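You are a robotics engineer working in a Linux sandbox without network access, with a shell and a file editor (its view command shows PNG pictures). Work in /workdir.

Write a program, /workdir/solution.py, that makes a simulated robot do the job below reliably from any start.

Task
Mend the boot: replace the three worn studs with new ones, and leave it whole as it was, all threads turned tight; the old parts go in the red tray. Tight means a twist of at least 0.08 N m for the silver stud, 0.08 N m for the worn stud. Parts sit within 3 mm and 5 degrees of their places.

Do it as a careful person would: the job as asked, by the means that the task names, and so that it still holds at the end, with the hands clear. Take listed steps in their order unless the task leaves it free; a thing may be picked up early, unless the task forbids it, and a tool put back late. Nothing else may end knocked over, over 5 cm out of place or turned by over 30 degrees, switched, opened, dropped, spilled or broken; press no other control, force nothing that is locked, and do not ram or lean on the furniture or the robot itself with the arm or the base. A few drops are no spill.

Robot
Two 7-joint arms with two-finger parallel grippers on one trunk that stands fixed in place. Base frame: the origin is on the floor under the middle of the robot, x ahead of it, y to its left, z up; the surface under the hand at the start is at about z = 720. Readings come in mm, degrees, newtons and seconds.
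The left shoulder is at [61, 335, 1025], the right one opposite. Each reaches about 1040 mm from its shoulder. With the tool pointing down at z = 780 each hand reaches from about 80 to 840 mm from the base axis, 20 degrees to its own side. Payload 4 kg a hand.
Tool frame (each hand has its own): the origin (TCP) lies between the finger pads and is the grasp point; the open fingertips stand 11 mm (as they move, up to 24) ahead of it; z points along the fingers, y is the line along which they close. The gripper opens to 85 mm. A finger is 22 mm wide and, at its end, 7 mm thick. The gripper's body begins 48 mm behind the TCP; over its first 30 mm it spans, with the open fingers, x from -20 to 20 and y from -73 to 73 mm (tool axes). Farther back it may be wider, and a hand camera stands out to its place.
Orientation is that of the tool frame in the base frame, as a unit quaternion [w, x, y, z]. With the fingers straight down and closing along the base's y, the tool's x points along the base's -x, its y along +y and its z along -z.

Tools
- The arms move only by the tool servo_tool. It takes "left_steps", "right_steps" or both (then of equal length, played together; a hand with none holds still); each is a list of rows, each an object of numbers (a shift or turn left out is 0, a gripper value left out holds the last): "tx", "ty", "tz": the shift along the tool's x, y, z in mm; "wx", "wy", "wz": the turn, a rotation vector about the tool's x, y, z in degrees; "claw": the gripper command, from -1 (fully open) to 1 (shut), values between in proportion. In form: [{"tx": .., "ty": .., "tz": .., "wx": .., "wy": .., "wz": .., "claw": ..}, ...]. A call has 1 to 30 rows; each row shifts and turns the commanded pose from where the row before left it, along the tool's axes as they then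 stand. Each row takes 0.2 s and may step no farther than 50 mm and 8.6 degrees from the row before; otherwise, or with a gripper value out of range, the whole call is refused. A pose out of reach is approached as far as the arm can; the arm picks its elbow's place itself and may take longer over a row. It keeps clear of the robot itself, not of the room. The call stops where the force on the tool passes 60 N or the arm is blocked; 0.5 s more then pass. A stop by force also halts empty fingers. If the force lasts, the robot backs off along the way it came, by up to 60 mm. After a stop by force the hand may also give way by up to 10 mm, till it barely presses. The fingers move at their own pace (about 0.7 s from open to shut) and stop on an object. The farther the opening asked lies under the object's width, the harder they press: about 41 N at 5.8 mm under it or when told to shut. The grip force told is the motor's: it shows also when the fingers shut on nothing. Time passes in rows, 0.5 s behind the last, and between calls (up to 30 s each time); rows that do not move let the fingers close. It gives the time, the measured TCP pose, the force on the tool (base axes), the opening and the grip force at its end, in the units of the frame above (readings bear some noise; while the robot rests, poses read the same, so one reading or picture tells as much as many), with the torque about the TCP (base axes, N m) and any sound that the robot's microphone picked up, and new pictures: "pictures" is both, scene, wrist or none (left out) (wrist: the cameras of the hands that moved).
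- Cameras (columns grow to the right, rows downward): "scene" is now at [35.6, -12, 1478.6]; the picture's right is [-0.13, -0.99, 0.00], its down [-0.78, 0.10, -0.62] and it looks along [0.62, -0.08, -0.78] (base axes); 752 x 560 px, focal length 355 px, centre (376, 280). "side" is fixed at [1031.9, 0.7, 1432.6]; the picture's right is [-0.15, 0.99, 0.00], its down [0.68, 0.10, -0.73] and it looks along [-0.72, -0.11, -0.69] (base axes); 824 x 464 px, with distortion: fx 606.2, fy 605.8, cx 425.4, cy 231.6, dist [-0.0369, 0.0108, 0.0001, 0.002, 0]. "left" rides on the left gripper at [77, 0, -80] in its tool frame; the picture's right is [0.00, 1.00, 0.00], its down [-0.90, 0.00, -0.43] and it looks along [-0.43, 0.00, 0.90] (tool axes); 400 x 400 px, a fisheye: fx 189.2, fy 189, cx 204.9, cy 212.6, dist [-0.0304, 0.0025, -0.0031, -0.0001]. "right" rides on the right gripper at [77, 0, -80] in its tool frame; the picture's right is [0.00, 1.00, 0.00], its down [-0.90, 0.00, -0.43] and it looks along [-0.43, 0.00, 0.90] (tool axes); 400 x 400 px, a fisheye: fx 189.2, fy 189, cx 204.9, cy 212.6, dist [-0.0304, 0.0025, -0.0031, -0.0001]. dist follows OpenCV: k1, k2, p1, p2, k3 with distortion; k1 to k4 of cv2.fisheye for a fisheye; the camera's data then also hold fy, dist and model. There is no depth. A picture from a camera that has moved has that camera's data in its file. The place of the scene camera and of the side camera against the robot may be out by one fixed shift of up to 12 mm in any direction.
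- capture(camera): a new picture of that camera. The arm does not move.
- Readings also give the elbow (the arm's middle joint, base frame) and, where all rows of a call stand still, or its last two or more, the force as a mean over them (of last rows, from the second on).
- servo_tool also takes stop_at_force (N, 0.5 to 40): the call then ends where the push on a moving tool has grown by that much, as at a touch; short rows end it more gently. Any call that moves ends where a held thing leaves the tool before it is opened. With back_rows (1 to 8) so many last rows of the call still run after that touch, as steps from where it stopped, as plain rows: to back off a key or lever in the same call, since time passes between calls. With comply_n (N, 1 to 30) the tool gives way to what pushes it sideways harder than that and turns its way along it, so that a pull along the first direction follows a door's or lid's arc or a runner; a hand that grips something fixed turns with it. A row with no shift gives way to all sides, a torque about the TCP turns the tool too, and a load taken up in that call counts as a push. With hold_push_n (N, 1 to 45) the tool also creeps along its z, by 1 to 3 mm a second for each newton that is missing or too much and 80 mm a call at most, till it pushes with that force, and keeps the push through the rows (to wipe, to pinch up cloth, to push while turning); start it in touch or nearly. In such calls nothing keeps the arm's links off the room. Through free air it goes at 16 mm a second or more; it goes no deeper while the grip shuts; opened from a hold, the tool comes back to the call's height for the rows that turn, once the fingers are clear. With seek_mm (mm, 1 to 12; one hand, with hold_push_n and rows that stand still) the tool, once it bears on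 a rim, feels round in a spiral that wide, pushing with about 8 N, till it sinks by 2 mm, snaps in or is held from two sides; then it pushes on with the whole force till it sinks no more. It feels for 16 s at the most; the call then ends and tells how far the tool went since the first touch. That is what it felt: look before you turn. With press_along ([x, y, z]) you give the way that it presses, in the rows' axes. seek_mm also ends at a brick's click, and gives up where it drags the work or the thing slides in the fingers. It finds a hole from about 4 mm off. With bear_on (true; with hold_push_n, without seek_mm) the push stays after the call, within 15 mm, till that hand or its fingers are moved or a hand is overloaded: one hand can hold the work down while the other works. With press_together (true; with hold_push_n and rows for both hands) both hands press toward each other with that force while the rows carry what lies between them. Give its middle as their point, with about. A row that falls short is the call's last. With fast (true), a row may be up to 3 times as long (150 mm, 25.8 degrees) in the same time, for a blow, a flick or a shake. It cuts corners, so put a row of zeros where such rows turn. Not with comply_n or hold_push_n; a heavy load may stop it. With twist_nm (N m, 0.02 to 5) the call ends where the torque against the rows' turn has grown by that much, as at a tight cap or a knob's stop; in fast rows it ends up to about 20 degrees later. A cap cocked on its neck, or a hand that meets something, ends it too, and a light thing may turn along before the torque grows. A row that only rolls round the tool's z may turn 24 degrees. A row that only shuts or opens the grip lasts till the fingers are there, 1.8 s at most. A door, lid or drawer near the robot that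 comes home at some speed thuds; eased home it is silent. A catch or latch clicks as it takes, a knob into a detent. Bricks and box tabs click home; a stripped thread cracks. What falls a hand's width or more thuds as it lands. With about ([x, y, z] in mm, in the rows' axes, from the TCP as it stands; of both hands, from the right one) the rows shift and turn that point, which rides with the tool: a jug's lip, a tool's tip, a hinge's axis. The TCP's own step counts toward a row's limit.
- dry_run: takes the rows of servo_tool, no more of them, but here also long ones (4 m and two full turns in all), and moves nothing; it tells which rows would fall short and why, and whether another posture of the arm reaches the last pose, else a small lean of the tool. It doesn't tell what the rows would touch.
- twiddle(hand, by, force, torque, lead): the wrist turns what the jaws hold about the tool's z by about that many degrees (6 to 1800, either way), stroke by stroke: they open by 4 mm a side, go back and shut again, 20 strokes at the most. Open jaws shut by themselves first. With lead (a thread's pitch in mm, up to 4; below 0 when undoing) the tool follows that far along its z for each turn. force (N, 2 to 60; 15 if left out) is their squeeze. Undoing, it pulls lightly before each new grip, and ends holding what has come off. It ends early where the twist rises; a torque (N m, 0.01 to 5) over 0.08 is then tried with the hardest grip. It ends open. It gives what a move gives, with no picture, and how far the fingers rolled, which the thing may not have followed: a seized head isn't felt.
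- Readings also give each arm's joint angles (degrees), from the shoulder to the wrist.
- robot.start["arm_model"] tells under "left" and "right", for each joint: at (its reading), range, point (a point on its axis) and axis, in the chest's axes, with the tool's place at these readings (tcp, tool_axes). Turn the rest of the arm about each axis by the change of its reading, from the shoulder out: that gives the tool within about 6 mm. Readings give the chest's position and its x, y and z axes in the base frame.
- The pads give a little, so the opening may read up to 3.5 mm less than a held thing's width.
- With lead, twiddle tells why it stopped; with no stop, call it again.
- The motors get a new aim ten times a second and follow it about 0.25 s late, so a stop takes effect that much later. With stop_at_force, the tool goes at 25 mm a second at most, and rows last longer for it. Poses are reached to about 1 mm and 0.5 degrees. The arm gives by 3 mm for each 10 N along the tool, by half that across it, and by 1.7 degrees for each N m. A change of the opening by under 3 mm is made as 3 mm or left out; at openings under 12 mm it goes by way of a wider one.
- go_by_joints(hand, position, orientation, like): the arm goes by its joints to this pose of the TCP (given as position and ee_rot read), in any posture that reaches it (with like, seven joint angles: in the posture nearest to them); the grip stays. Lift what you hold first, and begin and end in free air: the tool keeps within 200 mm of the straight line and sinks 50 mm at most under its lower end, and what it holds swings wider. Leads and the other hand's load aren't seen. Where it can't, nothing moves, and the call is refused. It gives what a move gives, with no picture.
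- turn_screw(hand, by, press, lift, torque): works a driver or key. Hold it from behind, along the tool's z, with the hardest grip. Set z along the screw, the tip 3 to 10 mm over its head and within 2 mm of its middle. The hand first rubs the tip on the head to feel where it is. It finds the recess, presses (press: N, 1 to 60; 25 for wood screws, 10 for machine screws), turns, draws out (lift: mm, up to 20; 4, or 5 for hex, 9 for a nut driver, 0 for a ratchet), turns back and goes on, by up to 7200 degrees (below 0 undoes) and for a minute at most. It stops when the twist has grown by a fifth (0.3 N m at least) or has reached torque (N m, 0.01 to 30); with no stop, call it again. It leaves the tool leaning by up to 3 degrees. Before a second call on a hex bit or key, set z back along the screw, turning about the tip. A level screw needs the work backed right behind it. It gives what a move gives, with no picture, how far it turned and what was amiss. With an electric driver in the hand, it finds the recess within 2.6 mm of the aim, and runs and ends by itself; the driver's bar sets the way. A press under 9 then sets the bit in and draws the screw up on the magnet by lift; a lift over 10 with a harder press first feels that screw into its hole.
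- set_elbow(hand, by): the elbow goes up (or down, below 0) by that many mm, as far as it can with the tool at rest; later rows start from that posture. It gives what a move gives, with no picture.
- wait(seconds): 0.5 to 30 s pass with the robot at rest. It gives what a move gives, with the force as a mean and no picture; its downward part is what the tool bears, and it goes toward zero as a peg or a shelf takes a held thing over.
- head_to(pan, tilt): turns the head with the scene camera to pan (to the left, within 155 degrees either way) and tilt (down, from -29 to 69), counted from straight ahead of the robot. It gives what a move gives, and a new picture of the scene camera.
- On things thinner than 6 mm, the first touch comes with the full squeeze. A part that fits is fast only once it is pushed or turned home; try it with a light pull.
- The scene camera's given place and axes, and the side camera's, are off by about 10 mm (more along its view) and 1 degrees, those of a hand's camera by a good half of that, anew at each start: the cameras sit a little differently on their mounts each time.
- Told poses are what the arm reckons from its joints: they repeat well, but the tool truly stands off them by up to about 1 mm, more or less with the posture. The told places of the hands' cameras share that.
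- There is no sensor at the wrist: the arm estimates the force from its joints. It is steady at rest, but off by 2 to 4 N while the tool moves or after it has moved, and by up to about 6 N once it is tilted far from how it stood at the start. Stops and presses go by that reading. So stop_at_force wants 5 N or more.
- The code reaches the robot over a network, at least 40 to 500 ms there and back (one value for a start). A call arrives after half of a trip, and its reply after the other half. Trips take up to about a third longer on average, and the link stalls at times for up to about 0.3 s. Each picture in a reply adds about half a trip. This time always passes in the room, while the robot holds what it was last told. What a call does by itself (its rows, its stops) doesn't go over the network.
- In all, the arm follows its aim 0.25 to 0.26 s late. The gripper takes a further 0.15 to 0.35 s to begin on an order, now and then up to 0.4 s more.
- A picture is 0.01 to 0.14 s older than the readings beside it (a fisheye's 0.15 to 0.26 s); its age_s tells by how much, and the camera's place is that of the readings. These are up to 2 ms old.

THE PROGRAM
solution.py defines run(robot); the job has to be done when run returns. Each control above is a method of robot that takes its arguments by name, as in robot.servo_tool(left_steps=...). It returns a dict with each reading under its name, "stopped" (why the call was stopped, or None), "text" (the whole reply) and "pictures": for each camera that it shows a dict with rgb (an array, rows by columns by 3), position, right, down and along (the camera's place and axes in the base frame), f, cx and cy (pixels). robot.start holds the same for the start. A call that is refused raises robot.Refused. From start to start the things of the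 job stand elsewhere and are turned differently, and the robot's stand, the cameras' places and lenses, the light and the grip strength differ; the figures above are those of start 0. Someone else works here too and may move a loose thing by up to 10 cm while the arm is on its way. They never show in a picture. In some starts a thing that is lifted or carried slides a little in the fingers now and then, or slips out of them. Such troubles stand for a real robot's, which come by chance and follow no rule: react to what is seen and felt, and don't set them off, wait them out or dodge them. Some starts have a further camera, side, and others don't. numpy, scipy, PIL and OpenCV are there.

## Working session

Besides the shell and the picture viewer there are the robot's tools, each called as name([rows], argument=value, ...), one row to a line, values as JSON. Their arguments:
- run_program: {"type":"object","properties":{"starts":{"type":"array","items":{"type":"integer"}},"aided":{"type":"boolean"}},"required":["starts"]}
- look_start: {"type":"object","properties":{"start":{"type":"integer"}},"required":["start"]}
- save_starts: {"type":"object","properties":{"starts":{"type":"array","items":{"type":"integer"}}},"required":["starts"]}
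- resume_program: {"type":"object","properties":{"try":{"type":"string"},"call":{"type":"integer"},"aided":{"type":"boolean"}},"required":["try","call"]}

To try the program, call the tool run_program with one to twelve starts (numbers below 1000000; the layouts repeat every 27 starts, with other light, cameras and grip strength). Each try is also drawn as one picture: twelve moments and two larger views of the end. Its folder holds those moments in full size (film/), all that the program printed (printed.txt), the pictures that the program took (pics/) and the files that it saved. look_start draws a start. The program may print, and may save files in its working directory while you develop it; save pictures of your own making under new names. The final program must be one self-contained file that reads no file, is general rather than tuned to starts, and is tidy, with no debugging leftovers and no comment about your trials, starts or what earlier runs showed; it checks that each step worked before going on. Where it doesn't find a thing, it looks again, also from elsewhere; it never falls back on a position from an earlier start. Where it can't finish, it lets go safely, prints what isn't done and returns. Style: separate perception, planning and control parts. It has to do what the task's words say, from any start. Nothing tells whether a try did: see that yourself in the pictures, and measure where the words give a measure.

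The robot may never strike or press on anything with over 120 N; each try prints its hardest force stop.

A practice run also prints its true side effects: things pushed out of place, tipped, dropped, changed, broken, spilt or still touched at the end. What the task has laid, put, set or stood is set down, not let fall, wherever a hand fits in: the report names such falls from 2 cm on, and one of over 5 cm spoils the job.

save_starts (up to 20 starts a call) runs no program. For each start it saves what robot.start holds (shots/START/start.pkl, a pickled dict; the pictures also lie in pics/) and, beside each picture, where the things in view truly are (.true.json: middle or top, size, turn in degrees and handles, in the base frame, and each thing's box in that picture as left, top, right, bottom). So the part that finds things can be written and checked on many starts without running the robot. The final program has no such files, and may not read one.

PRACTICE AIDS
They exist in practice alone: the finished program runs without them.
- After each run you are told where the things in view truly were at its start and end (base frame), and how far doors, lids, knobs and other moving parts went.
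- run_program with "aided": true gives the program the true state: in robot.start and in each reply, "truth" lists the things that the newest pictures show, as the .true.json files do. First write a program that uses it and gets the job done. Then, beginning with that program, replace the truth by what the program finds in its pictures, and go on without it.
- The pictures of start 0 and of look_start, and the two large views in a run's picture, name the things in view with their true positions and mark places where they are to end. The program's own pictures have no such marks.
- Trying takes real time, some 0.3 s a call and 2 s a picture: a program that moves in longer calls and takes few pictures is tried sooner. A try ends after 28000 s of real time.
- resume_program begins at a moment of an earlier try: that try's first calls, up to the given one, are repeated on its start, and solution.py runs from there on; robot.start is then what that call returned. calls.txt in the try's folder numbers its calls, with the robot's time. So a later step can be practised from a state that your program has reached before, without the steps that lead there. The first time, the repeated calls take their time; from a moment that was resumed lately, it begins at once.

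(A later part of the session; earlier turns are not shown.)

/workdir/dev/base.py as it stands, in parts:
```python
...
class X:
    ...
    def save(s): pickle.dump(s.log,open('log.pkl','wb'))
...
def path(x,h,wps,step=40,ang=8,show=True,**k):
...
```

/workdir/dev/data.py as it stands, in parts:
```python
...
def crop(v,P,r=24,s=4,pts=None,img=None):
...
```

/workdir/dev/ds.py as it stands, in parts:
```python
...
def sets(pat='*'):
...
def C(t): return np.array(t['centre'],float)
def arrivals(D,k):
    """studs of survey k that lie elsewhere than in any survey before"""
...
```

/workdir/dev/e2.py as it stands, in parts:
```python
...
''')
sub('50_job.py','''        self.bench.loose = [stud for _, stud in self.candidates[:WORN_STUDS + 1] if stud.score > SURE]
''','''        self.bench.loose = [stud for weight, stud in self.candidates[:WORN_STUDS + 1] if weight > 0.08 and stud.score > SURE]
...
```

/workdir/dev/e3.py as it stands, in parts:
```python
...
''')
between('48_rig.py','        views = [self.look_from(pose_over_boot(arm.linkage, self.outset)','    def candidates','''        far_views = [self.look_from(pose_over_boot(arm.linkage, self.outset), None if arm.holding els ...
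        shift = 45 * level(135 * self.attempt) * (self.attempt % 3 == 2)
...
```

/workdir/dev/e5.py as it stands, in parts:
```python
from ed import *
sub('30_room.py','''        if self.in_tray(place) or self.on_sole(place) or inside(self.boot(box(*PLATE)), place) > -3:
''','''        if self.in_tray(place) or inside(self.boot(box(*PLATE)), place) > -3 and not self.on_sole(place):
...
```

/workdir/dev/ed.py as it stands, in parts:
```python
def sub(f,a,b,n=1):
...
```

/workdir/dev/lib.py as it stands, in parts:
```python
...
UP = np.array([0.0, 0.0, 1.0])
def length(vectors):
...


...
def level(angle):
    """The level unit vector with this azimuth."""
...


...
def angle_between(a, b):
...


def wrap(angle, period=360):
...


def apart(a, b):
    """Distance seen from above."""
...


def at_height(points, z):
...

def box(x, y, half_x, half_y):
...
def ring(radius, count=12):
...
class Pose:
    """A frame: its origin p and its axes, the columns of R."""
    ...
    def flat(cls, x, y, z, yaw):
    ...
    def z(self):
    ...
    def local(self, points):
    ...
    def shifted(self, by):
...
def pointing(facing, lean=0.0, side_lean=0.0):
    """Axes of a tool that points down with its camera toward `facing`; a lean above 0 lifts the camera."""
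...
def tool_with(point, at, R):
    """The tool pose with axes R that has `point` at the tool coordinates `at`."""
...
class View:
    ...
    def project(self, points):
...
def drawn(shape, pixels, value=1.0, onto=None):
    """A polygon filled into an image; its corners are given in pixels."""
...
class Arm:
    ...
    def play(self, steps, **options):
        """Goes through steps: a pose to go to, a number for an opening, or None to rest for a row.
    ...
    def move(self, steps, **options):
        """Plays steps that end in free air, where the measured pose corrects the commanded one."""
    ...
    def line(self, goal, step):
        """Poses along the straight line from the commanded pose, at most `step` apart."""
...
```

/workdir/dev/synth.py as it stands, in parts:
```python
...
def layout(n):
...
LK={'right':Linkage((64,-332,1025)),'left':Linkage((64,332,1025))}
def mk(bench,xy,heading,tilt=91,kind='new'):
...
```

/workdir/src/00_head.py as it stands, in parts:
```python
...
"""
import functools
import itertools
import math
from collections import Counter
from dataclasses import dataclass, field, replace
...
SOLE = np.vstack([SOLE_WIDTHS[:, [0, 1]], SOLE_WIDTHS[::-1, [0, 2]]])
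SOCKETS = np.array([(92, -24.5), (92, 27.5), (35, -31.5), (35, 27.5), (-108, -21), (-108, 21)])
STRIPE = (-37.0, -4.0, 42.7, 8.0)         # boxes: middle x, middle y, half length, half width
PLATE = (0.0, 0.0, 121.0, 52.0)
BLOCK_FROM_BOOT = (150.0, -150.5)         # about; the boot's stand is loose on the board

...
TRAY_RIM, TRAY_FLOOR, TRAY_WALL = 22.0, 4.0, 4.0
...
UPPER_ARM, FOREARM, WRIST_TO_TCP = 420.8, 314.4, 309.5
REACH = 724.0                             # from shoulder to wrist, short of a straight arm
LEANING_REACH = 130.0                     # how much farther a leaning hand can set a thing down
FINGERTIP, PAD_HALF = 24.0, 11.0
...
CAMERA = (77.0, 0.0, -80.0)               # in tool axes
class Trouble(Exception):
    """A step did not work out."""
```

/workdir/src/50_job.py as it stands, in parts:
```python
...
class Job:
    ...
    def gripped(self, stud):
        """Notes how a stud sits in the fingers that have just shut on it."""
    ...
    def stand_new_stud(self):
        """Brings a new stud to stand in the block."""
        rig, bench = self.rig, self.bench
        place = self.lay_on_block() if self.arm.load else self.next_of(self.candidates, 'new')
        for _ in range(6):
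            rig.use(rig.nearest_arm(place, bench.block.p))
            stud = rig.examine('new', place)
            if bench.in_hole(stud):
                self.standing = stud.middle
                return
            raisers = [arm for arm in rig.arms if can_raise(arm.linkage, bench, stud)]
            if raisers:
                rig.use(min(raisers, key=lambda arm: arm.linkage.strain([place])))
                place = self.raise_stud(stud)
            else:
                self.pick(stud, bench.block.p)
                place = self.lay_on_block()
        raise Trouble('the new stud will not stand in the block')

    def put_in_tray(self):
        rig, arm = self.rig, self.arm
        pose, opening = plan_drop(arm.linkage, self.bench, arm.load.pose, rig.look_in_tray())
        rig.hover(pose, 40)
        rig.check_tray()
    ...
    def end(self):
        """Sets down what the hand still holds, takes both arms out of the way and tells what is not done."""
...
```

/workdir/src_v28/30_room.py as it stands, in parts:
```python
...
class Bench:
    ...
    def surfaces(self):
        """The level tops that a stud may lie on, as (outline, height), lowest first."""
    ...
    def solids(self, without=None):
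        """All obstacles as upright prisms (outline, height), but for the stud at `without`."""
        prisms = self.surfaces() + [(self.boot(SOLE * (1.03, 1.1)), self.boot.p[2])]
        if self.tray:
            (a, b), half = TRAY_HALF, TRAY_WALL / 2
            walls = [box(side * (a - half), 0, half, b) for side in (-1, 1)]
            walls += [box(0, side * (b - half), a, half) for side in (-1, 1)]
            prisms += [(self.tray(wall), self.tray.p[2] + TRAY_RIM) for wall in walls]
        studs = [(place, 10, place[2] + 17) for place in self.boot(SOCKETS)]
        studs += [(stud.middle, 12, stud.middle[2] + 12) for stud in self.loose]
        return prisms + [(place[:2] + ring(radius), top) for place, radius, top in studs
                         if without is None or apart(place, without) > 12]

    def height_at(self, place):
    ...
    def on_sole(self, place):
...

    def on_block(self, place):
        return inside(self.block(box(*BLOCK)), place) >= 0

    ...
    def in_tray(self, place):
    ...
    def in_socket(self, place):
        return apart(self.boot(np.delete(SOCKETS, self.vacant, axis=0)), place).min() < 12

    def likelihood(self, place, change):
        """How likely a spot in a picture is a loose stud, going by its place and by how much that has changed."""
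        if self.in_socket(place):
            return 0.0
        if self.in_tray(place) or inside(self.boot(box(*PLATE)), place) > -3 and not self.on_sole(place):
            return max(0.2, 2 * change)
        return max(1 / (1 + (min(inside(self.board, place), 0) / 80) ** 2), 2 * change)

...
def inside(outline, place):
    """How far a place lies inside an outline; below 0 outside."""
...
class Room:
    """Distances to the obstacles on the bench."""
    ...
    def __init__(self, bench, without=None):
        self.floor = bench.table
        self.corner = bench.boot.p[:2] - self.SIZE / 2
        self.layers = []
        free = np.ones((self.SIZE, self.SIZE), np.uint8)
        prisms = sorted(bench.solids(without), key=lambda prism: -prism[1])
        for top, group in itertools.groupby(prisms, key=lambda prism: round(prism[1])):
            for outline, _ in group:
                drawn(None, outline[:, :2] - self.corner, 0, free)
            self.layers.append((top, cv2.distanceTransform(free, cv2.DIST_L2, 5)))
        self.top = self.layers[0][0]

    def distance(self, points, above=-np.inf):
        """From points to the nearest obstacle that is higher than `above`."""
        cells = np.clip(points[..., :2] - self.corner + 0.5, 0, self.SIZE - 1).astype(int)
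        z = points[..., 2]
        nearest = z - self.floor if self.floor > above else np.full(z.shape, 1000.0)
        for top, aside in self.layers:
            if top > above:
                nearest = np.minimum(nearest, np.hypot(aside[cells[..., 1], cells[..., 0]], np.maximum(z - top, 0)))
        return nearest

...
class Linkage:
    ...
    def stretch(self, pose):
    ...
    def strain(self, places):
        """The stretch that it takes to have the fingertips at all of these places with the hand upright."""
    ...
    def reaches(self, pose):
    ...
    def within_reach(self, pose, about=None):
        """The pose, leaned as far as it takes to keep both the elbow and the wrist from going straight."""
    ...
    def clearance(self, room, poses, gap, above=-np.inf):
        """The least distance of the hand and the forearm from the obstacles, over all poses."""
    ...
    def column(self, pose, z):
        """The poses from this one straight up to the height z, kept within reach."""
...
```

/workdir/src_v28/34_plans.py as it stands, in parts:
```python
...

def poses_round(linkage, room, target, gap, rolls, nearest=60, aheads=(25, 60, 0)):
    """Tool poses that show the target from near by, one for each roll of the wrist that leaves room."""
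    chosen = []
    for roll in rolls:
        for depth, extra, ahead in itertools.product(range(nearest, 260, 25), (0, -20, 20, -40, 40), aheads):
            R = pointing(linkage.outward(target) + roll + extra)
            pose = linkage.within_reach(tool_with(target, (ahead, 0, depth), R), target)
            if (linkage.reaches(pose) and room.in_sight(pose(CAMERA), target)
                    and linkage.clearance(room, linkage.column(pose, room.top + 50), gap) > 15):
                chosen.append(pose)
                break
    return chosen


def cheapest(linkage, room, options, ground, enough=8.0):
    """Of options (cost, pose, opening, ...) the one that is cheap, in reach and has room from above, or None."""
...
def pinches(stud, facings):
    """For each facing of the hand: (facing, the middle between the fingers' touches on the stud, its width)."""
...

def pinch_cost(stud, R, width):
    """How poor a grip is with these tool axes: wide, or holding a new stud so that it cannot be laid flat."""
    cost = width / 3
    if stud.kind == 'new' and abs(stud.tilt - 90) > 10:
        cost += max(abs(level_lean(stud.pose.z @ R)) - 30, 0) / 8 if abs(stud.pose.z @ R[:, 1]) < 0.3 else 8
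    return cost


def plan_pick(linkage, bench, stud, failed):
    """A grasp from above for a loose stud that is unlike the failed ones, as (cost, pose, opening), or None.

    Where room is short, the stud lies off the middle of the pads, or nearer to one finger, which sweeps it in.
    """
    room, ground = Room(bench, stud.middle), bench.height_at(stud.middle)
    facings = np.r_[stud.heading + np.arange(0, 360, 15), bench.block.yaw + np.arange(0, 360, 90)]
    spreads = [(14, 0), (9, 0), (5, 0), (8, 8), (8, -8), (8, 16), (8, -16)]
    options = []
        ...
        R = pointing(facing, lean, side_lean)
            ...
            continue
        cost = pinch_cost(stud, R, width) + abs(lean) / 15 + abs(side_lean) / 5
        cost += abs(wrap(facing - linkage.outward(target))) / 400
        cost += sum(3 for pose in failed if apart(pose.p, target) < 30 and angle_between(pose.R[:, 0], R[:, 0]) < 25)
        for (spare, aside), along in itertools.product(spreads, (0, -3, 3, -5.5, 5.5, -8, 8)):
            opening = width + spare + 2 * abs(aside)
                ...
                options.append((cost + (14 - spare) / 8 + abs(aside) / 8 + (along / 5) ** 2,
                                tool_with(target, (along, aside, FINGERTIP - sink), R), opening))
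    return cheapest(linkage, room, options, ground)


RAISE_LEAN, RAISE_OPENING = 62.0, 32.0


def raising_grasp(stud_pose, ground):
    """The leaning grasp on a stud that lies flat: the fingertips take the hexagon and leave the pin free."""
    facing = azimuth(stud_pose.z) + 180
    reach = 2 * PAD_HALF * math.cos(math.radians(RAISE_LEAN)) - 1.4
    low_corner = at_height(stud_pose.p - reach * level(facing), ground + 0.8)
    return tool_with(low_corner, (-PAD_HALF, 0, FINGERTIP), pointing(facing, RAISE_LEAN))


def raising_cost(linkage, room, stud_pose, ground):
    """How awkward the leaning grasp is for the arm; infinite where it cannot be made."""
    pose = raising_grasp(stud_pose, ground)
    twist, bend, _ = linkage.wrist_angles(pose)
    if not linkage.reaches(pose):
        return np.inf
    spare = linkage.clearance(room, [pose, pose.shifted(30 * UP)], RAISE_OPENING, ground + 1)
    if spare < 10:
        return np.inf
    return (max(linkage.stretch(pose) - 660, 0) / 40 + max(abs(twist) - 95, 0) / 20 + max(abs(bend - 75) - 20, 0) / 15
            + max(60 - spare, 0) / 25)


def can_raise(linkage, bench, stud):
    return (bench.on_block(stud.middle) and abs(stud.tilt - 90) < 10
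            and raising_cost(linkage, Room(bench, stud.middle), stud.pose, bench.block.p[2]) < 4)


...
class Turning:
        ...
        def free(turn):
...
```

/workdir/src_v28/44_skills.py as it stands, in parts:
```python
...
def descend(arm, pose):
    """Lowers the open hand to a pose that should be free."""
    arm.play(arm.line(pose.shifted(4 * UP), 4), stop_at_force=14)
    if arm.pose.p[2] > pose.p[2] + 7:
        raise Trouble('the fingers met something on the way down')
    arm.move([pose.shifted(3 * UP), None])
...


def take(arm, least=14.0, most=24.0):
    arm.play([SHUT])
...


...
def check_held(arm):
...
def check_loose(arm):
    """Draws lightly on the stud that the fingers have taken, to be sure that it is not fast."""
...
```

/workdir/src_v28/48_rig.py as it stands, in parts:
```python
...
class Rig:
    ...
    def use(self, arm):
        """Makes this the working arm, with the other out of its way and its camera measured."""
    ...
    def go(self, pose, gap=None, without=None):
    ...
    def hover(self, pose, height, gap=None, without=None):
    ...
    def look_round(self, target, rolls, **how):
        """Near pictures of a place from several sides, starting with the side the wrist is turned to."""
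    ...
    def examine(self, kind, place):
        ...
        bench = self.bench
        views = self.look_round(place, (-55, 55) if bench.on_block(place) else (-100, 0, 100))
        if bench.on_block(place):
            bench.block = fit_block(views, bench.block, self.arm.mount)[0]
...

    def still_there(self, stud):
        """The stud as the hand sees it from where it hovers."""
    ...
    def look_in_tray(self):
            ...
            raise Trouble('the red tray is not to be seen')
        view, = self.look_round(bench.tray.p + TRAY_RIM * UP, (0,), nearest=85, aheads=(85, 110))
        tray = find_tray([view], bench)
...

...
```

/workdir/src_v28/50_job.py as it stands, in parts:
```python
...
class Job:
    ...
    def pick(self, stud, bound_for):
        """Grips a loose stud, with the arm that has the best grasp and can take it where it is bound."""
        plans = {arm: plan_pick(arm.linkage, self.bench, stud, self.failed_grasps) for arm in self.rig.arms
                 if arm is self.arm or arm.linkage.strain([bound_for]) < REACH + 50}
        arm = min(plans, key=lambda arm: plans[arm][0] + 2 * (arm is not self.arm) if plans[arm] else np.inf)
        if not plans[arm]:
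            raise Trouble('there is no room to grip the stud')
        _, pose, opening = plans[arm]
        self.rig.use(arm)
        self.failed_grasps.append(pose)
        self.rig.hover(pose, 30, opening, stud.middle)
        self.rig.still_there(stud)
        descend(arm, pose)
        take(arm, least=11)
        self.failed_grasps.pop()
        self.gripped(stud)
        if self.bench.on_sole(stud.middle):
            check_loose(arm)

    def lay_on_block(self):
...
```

View /workdir/m1.png

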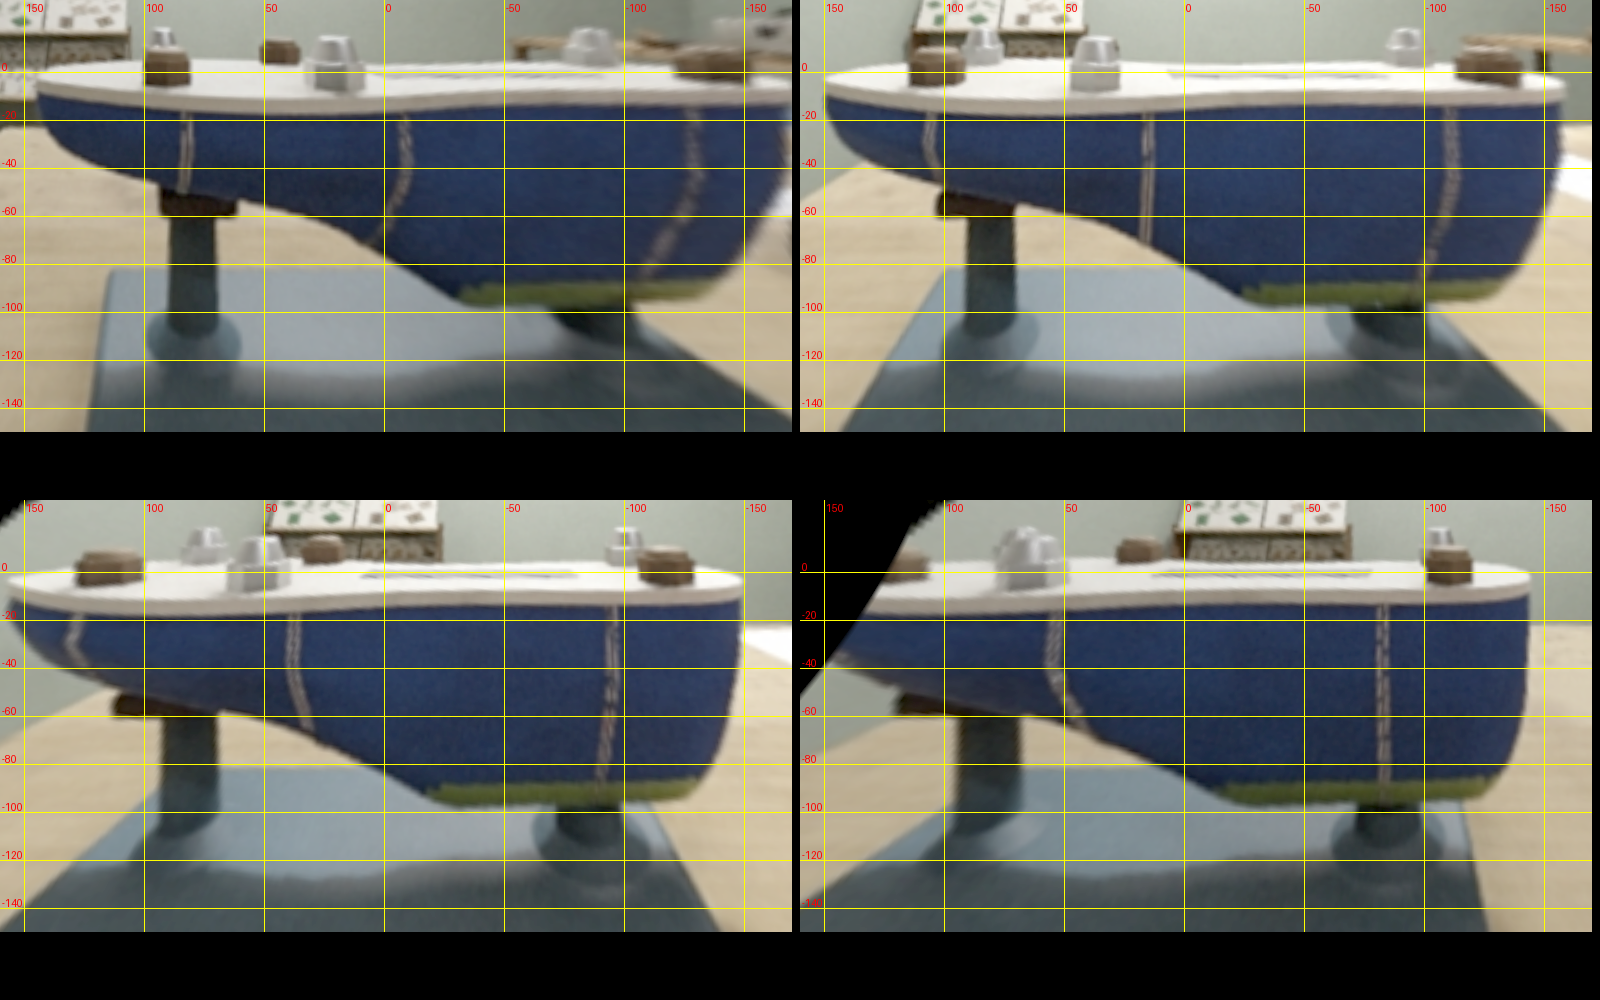

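```bash
cd /workdir/dev && cat ds.py; cat > t_plate.py <<'E'
from ds import *
from PIL import Image, ImageDraw
W=Image.new('RGB',(1600,800)); r=0
for name,D in sets('021*'):
    S=D['S']
    for k in range(1,len(S)):
        b=S[k]['bench']
        for t in arrivals(D,k):
            c=C(t); l=b.boot.local(c)
            if abs(l[1])<56 and l[2]<-50 and abs(l[0])<125:
                print(name,k,t['name'],l.round(),t['tilt'],[b.boot.local(v.camera.p).round().astype(int).tolist() for v in views_of(D,k)][:9] if r==0 else '')
                for i,v in enumerate([v for v in views_of(D,k) if b.boot.local(v.camera.p)[1]<-100][:6]):
                    u=v.project(c); m=Image.fromarray(v.rgb.astype(np.uint8)).crop((int(u[0])-33,int(u[1])-33,int(u[0])+33,int(u[1])+33)).resize((264,264),Image.LANCZOS)
                    W.paste(m,(i*266,r*266))
                r+=1
W.save('/workdir/m1.png')
E
```

```text
from data import *
import pickle,glob
def sets(pat='*'):
    for f in sorted(glob.glob(f'/workdir/dev/ds/{pat}.pkl')):
        D=pickle.load(open(f,'rb'))
        for s in D['S']+D['N']:
            for v in s['views']+[s.get('hover')]:
                if v is not None: v.rgb=v.rgb.astype(np.float32)
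        yield f.split('/')[-1][:-4],D
def C(t): return np.array(t['centre'],float)
def arrivals(D,k):
    """studs of survey k that lie elsewhere than in any survey before"""
    s=D['S'][k]; out=[]
    for t in s['truth']:
        c=C(t)
        if c[2]<700 or c[2]>866: continue
        if c[2]>850 and apart(s['bench'].boot(SOCKETS),c).min()<6: continue
        if any(u['name']==t['name'] and length(C(u)-c)<8 for p in D['S'][:k] for u in p['truth']): continue
        if any(length(C(u)-c)<9 for u in out): continue
        out.append(t)
    return out
def where(b,c):
    if c[2]>850: return 'sole'
    if b.in_tray(c): return 'tray'
    if b.on_block(c): return 'block'
    if inside(b.boot(box(*PLATE)),c)>0: return 'plate'
    return 'board' if inside(b.board,c)>0 else 'table'
```

```bash
cd /workdir/dev && sed -i "s/views_of(D,k)/S[k]['views']/g" t_plate.py && python3 t_plate.py
```

```text
021_start37 9 silver stud [  98.  -22. -101.] 91 [[28, -51, 227], [-155, 97, 177], [38, 95, 176], [229, 72, 177], [244, -177, 177], [47, -176, 177], [-145, -173, 177], [-126, -270, 176], [127, -275, 176]]
021_start45 2 worn stud [ -83.  -43. -101.] 35 
021_start61 10 silver stud [-87. -40. -99.] 35 
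```

View /workdir/m1.png

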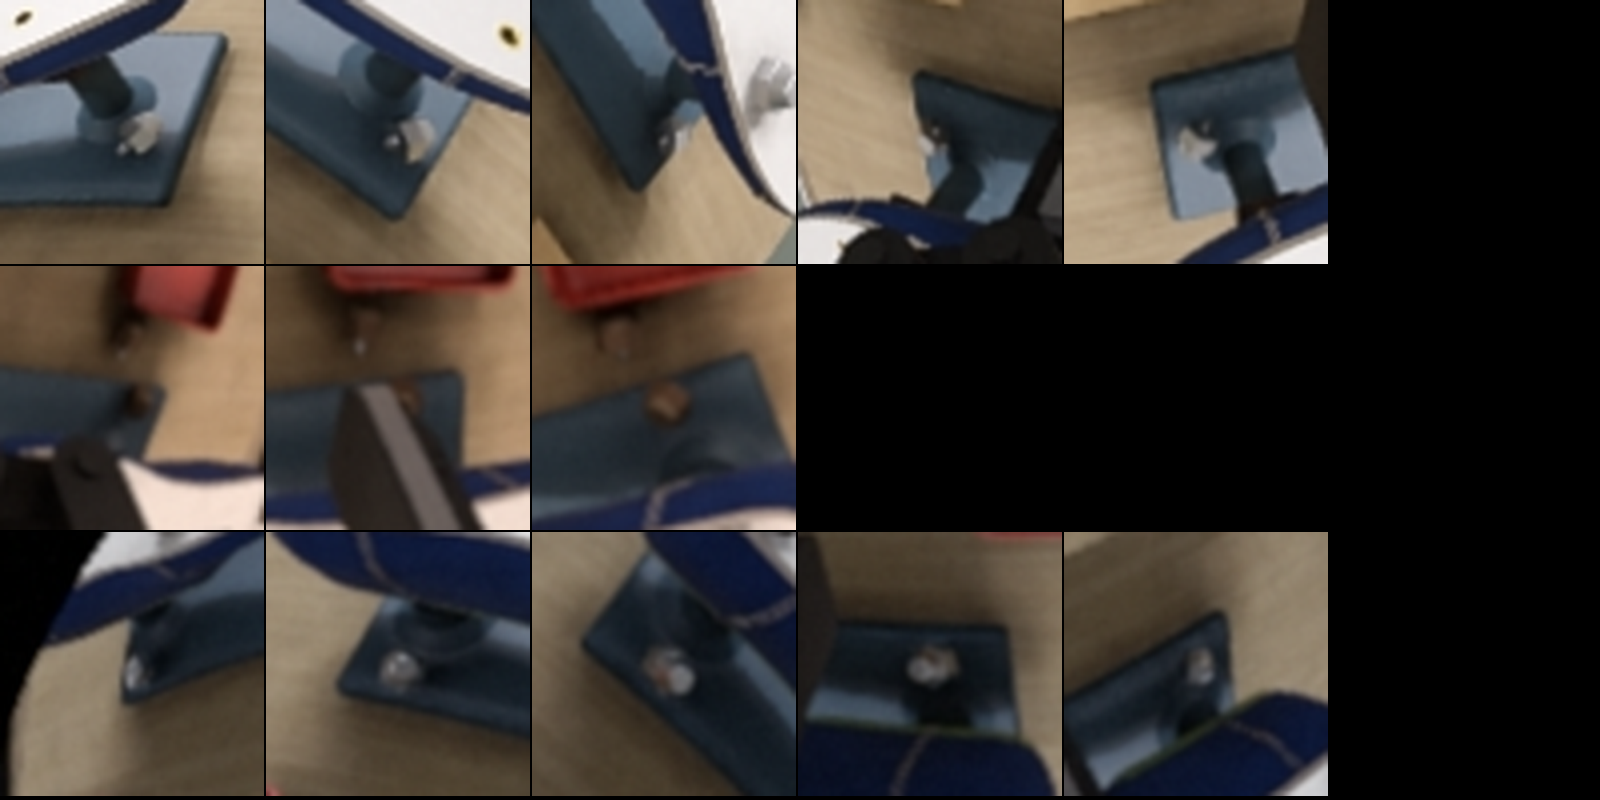

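```bash
cd /workdir && rm -rf src && cp -r src_v28 src && cat > /tmp/e.py <<'E'
import sys; sys.path.insert(0,'/workdir/dev')
from ed import sub
sub('00_head.py','''STRIPE = (-37.0''','''UPPERS = ((SOLE * (1.03, 1.1), 60.0),     # the boot under its sole: outline and depth, all along and at the collar
          (SOLE[SOLE[:, 0] <= 30] * (1.03, 1.1), 83.0))
POSTS, POST_RADIUS = ((80, 0), (-85, 0)), 16.0
STRIPE = (-37.0''')
sub('30_room.py','''        """All obstacles as upright prisms (outline, height), but for the stud at `without`."""
        prisms = self.surfaces() + [(self.boot(SOLE * (1.03, 1.1)), self.boot.p[2])]
        if self.tray:''','''        """All obstacles as upright prisms (outline, bottom, top), but for the stud at `without`."""
        sole = self.boot.p[2]
        standing = self.surfaces()[:-1] + [(self.boot(post + ring(POST_RADIUS)), sole) for post in POSTS]
        if self.tray:''')
sub('30_room.py','''            prisms += [(self.tray(wall), self.tray.p[2] + TRAY_RIM) for wall in walls]
        studs = [(place, 10, place[2] + 17) for place in self.boot(SOCKETS)]
        studs += [(stud.middle, 12, stud.middle[2] + 12) for stud in self.loose]
        return prisms + [(place[:2] + ring(radius), top) for place, radius, top in studs
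                         if without is None or apart(place, without) > 12]
''','''            standing += [(self.tray(wall), self.tray.p[2] + TRAY_RIM) for wall in walls]
        studs = [(place, 10, place[2] + 17) for place in self.boot(SOCKETS)]
        studs += [(stud.middle, 12, stud.middle[2] + 12) for stud in self.loose]
        return ([(outline, self.table, top) for outline, top in standing]
                + [(self.boot(outline), sole - depth, sole) for outline, depth in UPPERS]
                + [(place[:2] + ring(radius), top - 24, top) for place, radius, top in studs
                   if without is None or apart(place, without) > 12])
''')
sub('30_room.py','''        free = np.ones((self.SIZE, self.SIZE), np.uint8)
        prisms = sorted(bench.solids(without), key=lambda prism: -prism[1])
        for top, group in itertools.groupby(prisms, key=lambda prism: round(prism[1])):
            for outline, _ in group:
                drawn(None, outline[:, :2] - self.corner, 0, free)
            self.layers.append((top, cv2.distanceTransform(free, cv2.DIST_L2, 5)))
        self.top = self.layers[0][0]
''','''        free = defaultdict(lambda: np.ones((self.SIZE, self.SIZE), np.uint8))
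        for outline, bottom, top in bench.solids(without):
            drawn(None, outline[:, :2] - self.corner, 0, free[round(bottom), round(top)])
        self.layers = [(*heights, cv2.distanceTransform(image, cv2.DIST_L2, 5)) for heights, image in free.items()]
        self.top = max(top for _, top in free)
''')
sub('30_room.py','''        self.layers = []
''','')
sub('30_room.py','''        for top, aside in self.layers:
            if top > above:
                nearest = np.minimum(nearest, np.hypot(aside[cells[..., 1], cells[..., 0]], np.maximum(z - top, 0)))
''','''        for bottom, top, aside in self.layers:
            if top > above:
                nearest = np.minimum(nearest, np.hypot(aside[cells[..., 1], cells[..., 0]], z - z.clip(bottom, top)))
''')
sub('00_head.py','from collections import Counter','from collections import Counter, defaultdict')
sub('30_room.py','''    def on_block(self, place):''','''    def into_plate(self, place):
        """How far a place lies inside the edge of the plate that the boot's stand rests on; below 0 outside."""
        return -np.inf if self.on_sole(place) else inside(self.boot(box(*PLATE)), place)

    def on_block(self, place):''')
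sub('30_room.py','''        if self.in_tray(place) or inside(self.boot(box(*PLATE)), place) > -3 and not self.on_sole(place):''','''        if self.in_tray(place) or self.into_plate(place) > -3:''')
sub('30_room.py','''        return apart(self.boot(np.delete(SOCKETS, self.vacant, axis=0)), place).min() < 12''','''        return self.on_sole(place) and apart(self.boot(np.delete(SOCKETS, self.vacant, axis=0)), place).min() < 12''')

sub('34_plans.py','''def poses_round(linkage, room, target, gap, rolls, nearest=60, aheads=(25, 60, 0)):
    """Tool poses that show the target from near by, one for each roll of the wrist that leaves room."""
    chosen = []
    for roll in rolls:
        for depth, extra, ahead in itertools.product(range(nearest, 260, 25), (0, -20, 20, -40, 40), aheads):
            R = pointing(linkage.outward(target) + roll + extra)
            pose = linkage.within_reach(tool_with(target, (ahead, 0, depth), R), target)
''','''STEEP = ((25, 0), (60, 0), (0, 0))        # where in the tool's x and y a thing may be that the camera is to show
SLANTED = (*STEEP, (120, 0), *itertools.product([55], (-70, 70, -100, 100, -135, 135)))


def poses_round(linkage, room, target, gap, rolls, nearest=60, offsets=STEEP):
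    """Tool poses that show the target from near by, one for each roll of the wrist that leaves room."""
    chosen = []
    for roll in rolls:
        for depth, extra, offset in itertools.product(range(nearest, 260, 25), (0, -20, 20, -40, 40), offsets):
            R = pointing(linkage.outward(target) + roll + extra)
            pose = linkage.within_reach(tool_with(target, (*offset, depth), R), target)
''')
sub('48_rig.py','nearest=85, aheads=(85, 110))','nearest=85, offsets=((85, 0), (110, 0)))')
sub('48_rig.py','''        views = self.look_round(place, (-55, 55) if bench.on_block(place) else (-100, 0, 100))
''','''        views = self.look_round(place, (-55, 55) if bench.on_block(place) else (-100, 0, 100),
                                offsets=SLANTED if bench.into_plate(place) > -BY_THE_STAND else STEEP)
''')
sub('00_head.py','''BLOCK_FROM_BOOT =''','''BY_THE_STAND = 25.0                       # this near to the plate, the boot is in the way of an upright hand
BLOCK_FROM_BOOT =''')

sub('34_plans.py','''def pinch_cost(stud, R, width):
    """How poor a grip is with these tool axes: wide, or holding a new stud so that it cannot be laid flat."""
    cost = width / 3
''','''def pinch_cost(stud, R, width, failed):
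    """How poor a grip is with these tool axes: wide, like one that failed, or such that a new stud won't lie flat."""
    cost = width / 3 + sum(3 for pose in failed
                           if apart(pose.p, stud.middle) < 30 and angle_between(pose.R[:, 0], R[:, 0]) < 25)
''')
sub('34_plans.py','''    """A grasp from above for a loose stud that is unlike the failed ones, as (cost, pose, opening), or None.
''','''    """A grasp from above for a loose stud, as (cost, pose, opening, the way to it), or None.
''')
sub('34_plans.py','''        cost = pinch_cost(stud, R, width) + abs(lean) / 15 + abs(side_lean) / 5
        cost += abs(wrap(facing - linkage.outward(target))) / 400
        cost += sum(3 for pose in failed if apart(pose.p, target) < 30 and angle_between(pose.R[:, 0], R[:, 0]) < 25)
''','''        cost = pinch_cost(stud, R, width, failed) + abs(lean) / 15 + abs(side_lean) / 5
        cost += abs(wrap(facing - linkage.outward(target))) / 400
''')
sub('34_plans.py','''                                tool_with(target, (along, aside, FINGERTIP - sink), R), opening))
    return cheapest(linkage, room, options, ground)
''','''                                tool_with(target, (along, aside, FINGERTIP - sink), R), opening))
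    best = cheapest(linkage, room, options, ground)
    return best and (*best, linkage.column(best[1], best[1].p[2] + 30)[-1:])


def plan_reaching_in(linkage, bench, stud, failed):
    """Like `plan_pick`, but with the hand leaning far outward, to get under the boot's edge.

    The wrist has to pass through straight for that, so the way starts upright and high, and is taken back after.
    """
    room, ground = Room(bench, stud.middle), bench.height_at(stud.middle)
    outward = linkage.outward(stud.middle)
    plans = []
    for (facing, target, width), lean, spare, aside in itertools.product(
            pinches(stud, outward + np.arange(-42, 43, 7)), (45, 58, 70), (14, 7), (0, -6, 6)):
        R, opening = pointing(facing, lean), width + spare + 2 * abs(aside)
        margin = min((target[2] - ground - 1.5) / (R[2, 0] - R[2, 2]), 8)
        pose = tool_with(target, (margin - PAD_HALF, aside, FINGERTIP - margin), R)
        before = pose.shifted(4 * UP - 65 * pose.z)
        high = at_height(before.p - 20 * level(facing), room.top + 30)
        way = [Pose(high, pointing(facing, share * lean)) for share in np.linspace(0, 1, 10)]
        way += [Pose(place, R) for place in np.linspace(high, before.p, 5)[1:]]
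        if (margin < 3 or not linkage.reaches(way[0]) or not LEAST_STRETCH < linkage.stretch(before)
                or linkage.stretch(pose) > REACH or linkage.clearance(room, way[::3], opening) < 6):
            continue
        inward = [Pose(place, R) for place in np.linspace(before.p, pose.p, 4)]
        room_left = min(linkage.clearance(room, inward, opening, ground + 1), 4)
        if room_left >= 1:
            cost = pinch_cost(stud, R, width, failed) + (14 - spare + abs(aside)) / 8 + (4 - room_left) / 2
            plans.append((cost + 2 + abs(lean - 58) / 20 + abs(facing - outward) / 60, pose, opening, way))
    return min(plans, key=lambda plan: plan[0], default=None)
''')
sub('00_head.py','''REACH = 724.0                             # from shoulder to wrist, short of a straight arm
''','''REACH, LEAST_STRETCH = 724.0, 275.0       # from shoulder to wrist, short of a straight arm and of a folded one
''')
sub('44_skills.py','''    arm.play(arm.line(pose.shifted(4 * UP), 4), stop_at_force=14)
    if arm.pose.p[2] > pose.p[2] + 7:
''','''    arm.play(arm.line(pose.shifted(4 * UP), 4), stop_at_force=14)
    if arm.pose.p[2] > pose.p[2] + 7 or apart(arm.pose.p, pose.p) > 4:
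''')
sub('50_job.py','''        plans = {arm: plan_pick(arm.linkage, self.bench, stud, self.failed_grasps) for arm in self.rig.arms
                 if arm is self.arm or arm.linkage.strain([bound_for]) < REACH + 50}
        arm = min(plans, key=lambda arm: plans[arm][0] + 2 * (arm is not self.arm) if plans[arm] else np.inf)
        if not plans[arm]:
            raise Trouble('there is no room to grip the stud')
        _, pose, opening = plans[arm]
        self.rig.use(arm)
        self.failed_grasps.append(pose)
        self.rig.hover(pose, 30, opening, stud.middle)
        self.rig.still_there(stud)
        descend(arm, pose)
        take(arm, least=11)
        self.failed_grasps.pop()
        self.gripped(stud)
        if self.bench.on_sole(stud.middle):
            check_loose(arm)
''','''        rig, bench = self.rig, self.bench
        arms = [arm for arm in rig.arms if arm is self.arm or arm.linkage.strain([bound_for]) < REACH + 50]
        planners = [plan_pick] + [plan_reaching_in] * (bench.into_plate(stud.middle) > -BY_THE_STAND)
        plans = [(plan[0] + 2 * (arm is not self.arm), arm, *plan[1:]) for arm in arms for planner in planners
                 if (plan := planner(arm.linkage, bench, stud, self.failed_grasps))]
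        if not plans:
            raise Trouble('there is no room to grip the stud')
        _, arm, pose, opening, way = min(plans, key=lambda plan: plan[0])
        rig.use(arm)
        self.failed_grasps.append(pose)
        rig.go(way[0], opening, stud.middle)
        with gone_in(arm, way):
            rig.still_there(stud)
            descend(arm, pose)
            take(arm, least=11)
            self.gripped(stud)
            if bench.on_sole(stud.middle):
                check_loose(arm)
        check_held(arm)
        self.failed_grasps.pop()
''')
sub('44_skills.py','''def take(arm, least''','''@contextlib.contextmanager
def gone_in(arm, way):
    """Takes the hand along a way from its first pose, and back again whatever happens at the other end."""
    try:
        if len(way) > 1 and arm.move([*way[1:], None], stop_at_force=None):
            raise Trouble('the hand met something on its way')
        yield
    finally:
        if arm.closed and arm.load is None:
            arm.play([max(arm.gap + 8, 25)])
        arm.move([arm.aim.shifted(4 * UP), *way[::-1], None])


def take(arm, least''')
sub('44_skills.py',", stop_at_force=None)",")")
sub('00_head.py','import functools','import contextlib\nimport functools')
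E
python3 /tmp/e.py && ./build.sh lib && cd dev && cat > t_foot.py <<'E'
from synth import *
import time,sys
from multiprocessing import Pool
def one(a):
    n,x,y=a
    bench,S=layout(n); bench.loose=[]; out=''
    for h in (0,45,90,135):
        st=mk(bench,bench.boot((x,y))[:2],bench.boot.yaw+h); best=None
        for k,lk in LK.items():
            if lk.strain([bench.block.p])>REACH+50: continue
            t0=time.process_time(); b=plan_reaching_in(lk,bench,st,[]); T=time.process_time()-t0
            if b and (best is None or b[0]<best[0]): best=(b[0]+2*(k=='left'),k[0],round(angle_between(b[1].z,-UP)))
        out+=f' {best[1]}{best[0]:.0f}/{best[2]}' if best else ' X'
    v=poses_round(LK['right'],Room(bench,st.middle),st.middle,36,(-100,0,100),offsets=SLANTED)
    return f'{n} ({x},{y}){out} v{[round(length(p(CAMERA)-st.middle)) for p in v]} t{T:.1f}'
if __name__=='__main__':
    jobs=[(n,x,y) for n in (0,4,7,15,22) for x,y in ((95,-62),(20,-62),(-90,-62),(98,-25),(30,-35),(-84,-42),(-20,-30),(131,-10))]
    with Pool(2) as p:
        for r in p.imap(one,jobs): print(r,flush=True)
E
time python3 t_foot.py
```

```text
0 (95,-62) r10/58 r10/58 r9/58 r10/58 v[158, 146, 158] t0.8
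0 (20,-62) r10/58 r10/58 r9/58 r10/58 v[158, 146, 196] t0.9
0 (-90,-62) X X X X v[146, 146, 173] t0.9
0 (98,-25) r10/58 r10/58 r9/58 r9/58 v[173, 173] t0.7
0 (30,-35) r12/70 r11/70 r11/70 r11/70 v[196] t0.9
0 (-84,-42) l13/58 l13/58 l12/58 l13/58 v[158, 146, 196] t0.9
0 (-20,-30) X X X X v[196, 196] t0.8
0 (131,-10) X X X X v[196, 173, 158] t0.6
4 (95,-62) r10/58 r10/58 r9/58 r10/58 v[158, 146, 158] t0.8
4 (20,-62) l14/45 l13/45 l13/45 r11/45 v[158, 146, 196] t0.9
4 (-90,-62) l13/58 l13/58 l12/45 l13/58 v[141, 146, 173] t0.8
4 (98,-25) r10/58 r10/58 r9/58 r9/58 v[173, 173] t0.8
4 (30,-35) r12/58 X r11/58 X v[196] t0.8
4 (-84,-42) l12/58 l12/58 l11/58 l13/58 v[158, 146, 196] t0.9
4 (-20,-30) X X X X v[196, 196] t0.8
4 (131,-10) r13/45 X r13/45 r13/45 v[196, 173, 158] t0.7
7 (95,-62) r10/58 r10/58 r9/58 r10/58 v[158, 146, 158] t0.9
7 (20,-62) r10/58 r10/58 r9/58 r10/58 v[158, 146, 173] t0.8
7 (-90,-62) r11/45 r11/58 r10/58 r11/58 v[146, 146, 196] t1.0
7 (98,-25) r10/58 r10/58 r9/58 r9/58 v[196, 196, 173] t0.9
7 (30,-35) r12/70 r12/70 r10/70 r11/70 v[196] t0.8
7 (-84,-42) r10/58 r11/58 r9/58 r11/58 v[158, 146, 173] t0.8
7 (-20,-30) X X X X v[196, 196] t0.8
7 (131,-10) X X X X v[196, 173, 173] t0.8
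15 (95,-62) r11/58 r11/58 r10/58 r11/58 v[146, 146, 173] t0.3
15 (20,-62) r11/58 r11/58 r10/58 r11/58 v[146, 146, 196] t0.3
15 (-90,-62) r12/45 r12/45 r12/45 r12/45 v[146, 158, 173] t0.3
15 (98,-25) r10/58 r10/58 r9/58 r9/58 v[173, 196, 196] t0.3
15 (30,-35) r12/70 r12/70 r11/70 r12/70 v[196, 196] t0.3
15 (-84,-42) X r12/58 r11/58 X v[146, 158, 196] t0.3
15 (-20,-30) X X X X v[196, 196] t0.3
15 (131,-10) r10/58 r10/58 r10/58 r11/58 v[173, 196, 173] t0.4
22 (95,-62) r11/45 r11/45 r11/45 r11/45 v[173, 146, 146] t0.7
22 (20,-62) r12/45 r11/45 r11/45 r11/45 v[158, 146, 173] t0.8
22 (-90,-62) r11/45 r11/58 r10/45 r11/58 v[146, 146, 173] t0.8
22 (98,-25) r10/58 r10/58 r9/58 r9/58 v[196, 196, 173] t0.7
22 (30,-35) X X X X v[196] t0.7
22 (-84,-42) r10/58 r11/58 r9/58 r11/58 v[158, 146, 196] t0.8
22 (-20,-30) X X X X v[196, 196] t0.7
22 (131,-10) X X X X v[196, 158, 173] t0.8
real	1m45.813s
user	3m18.051s
sys	0m6.438s
```

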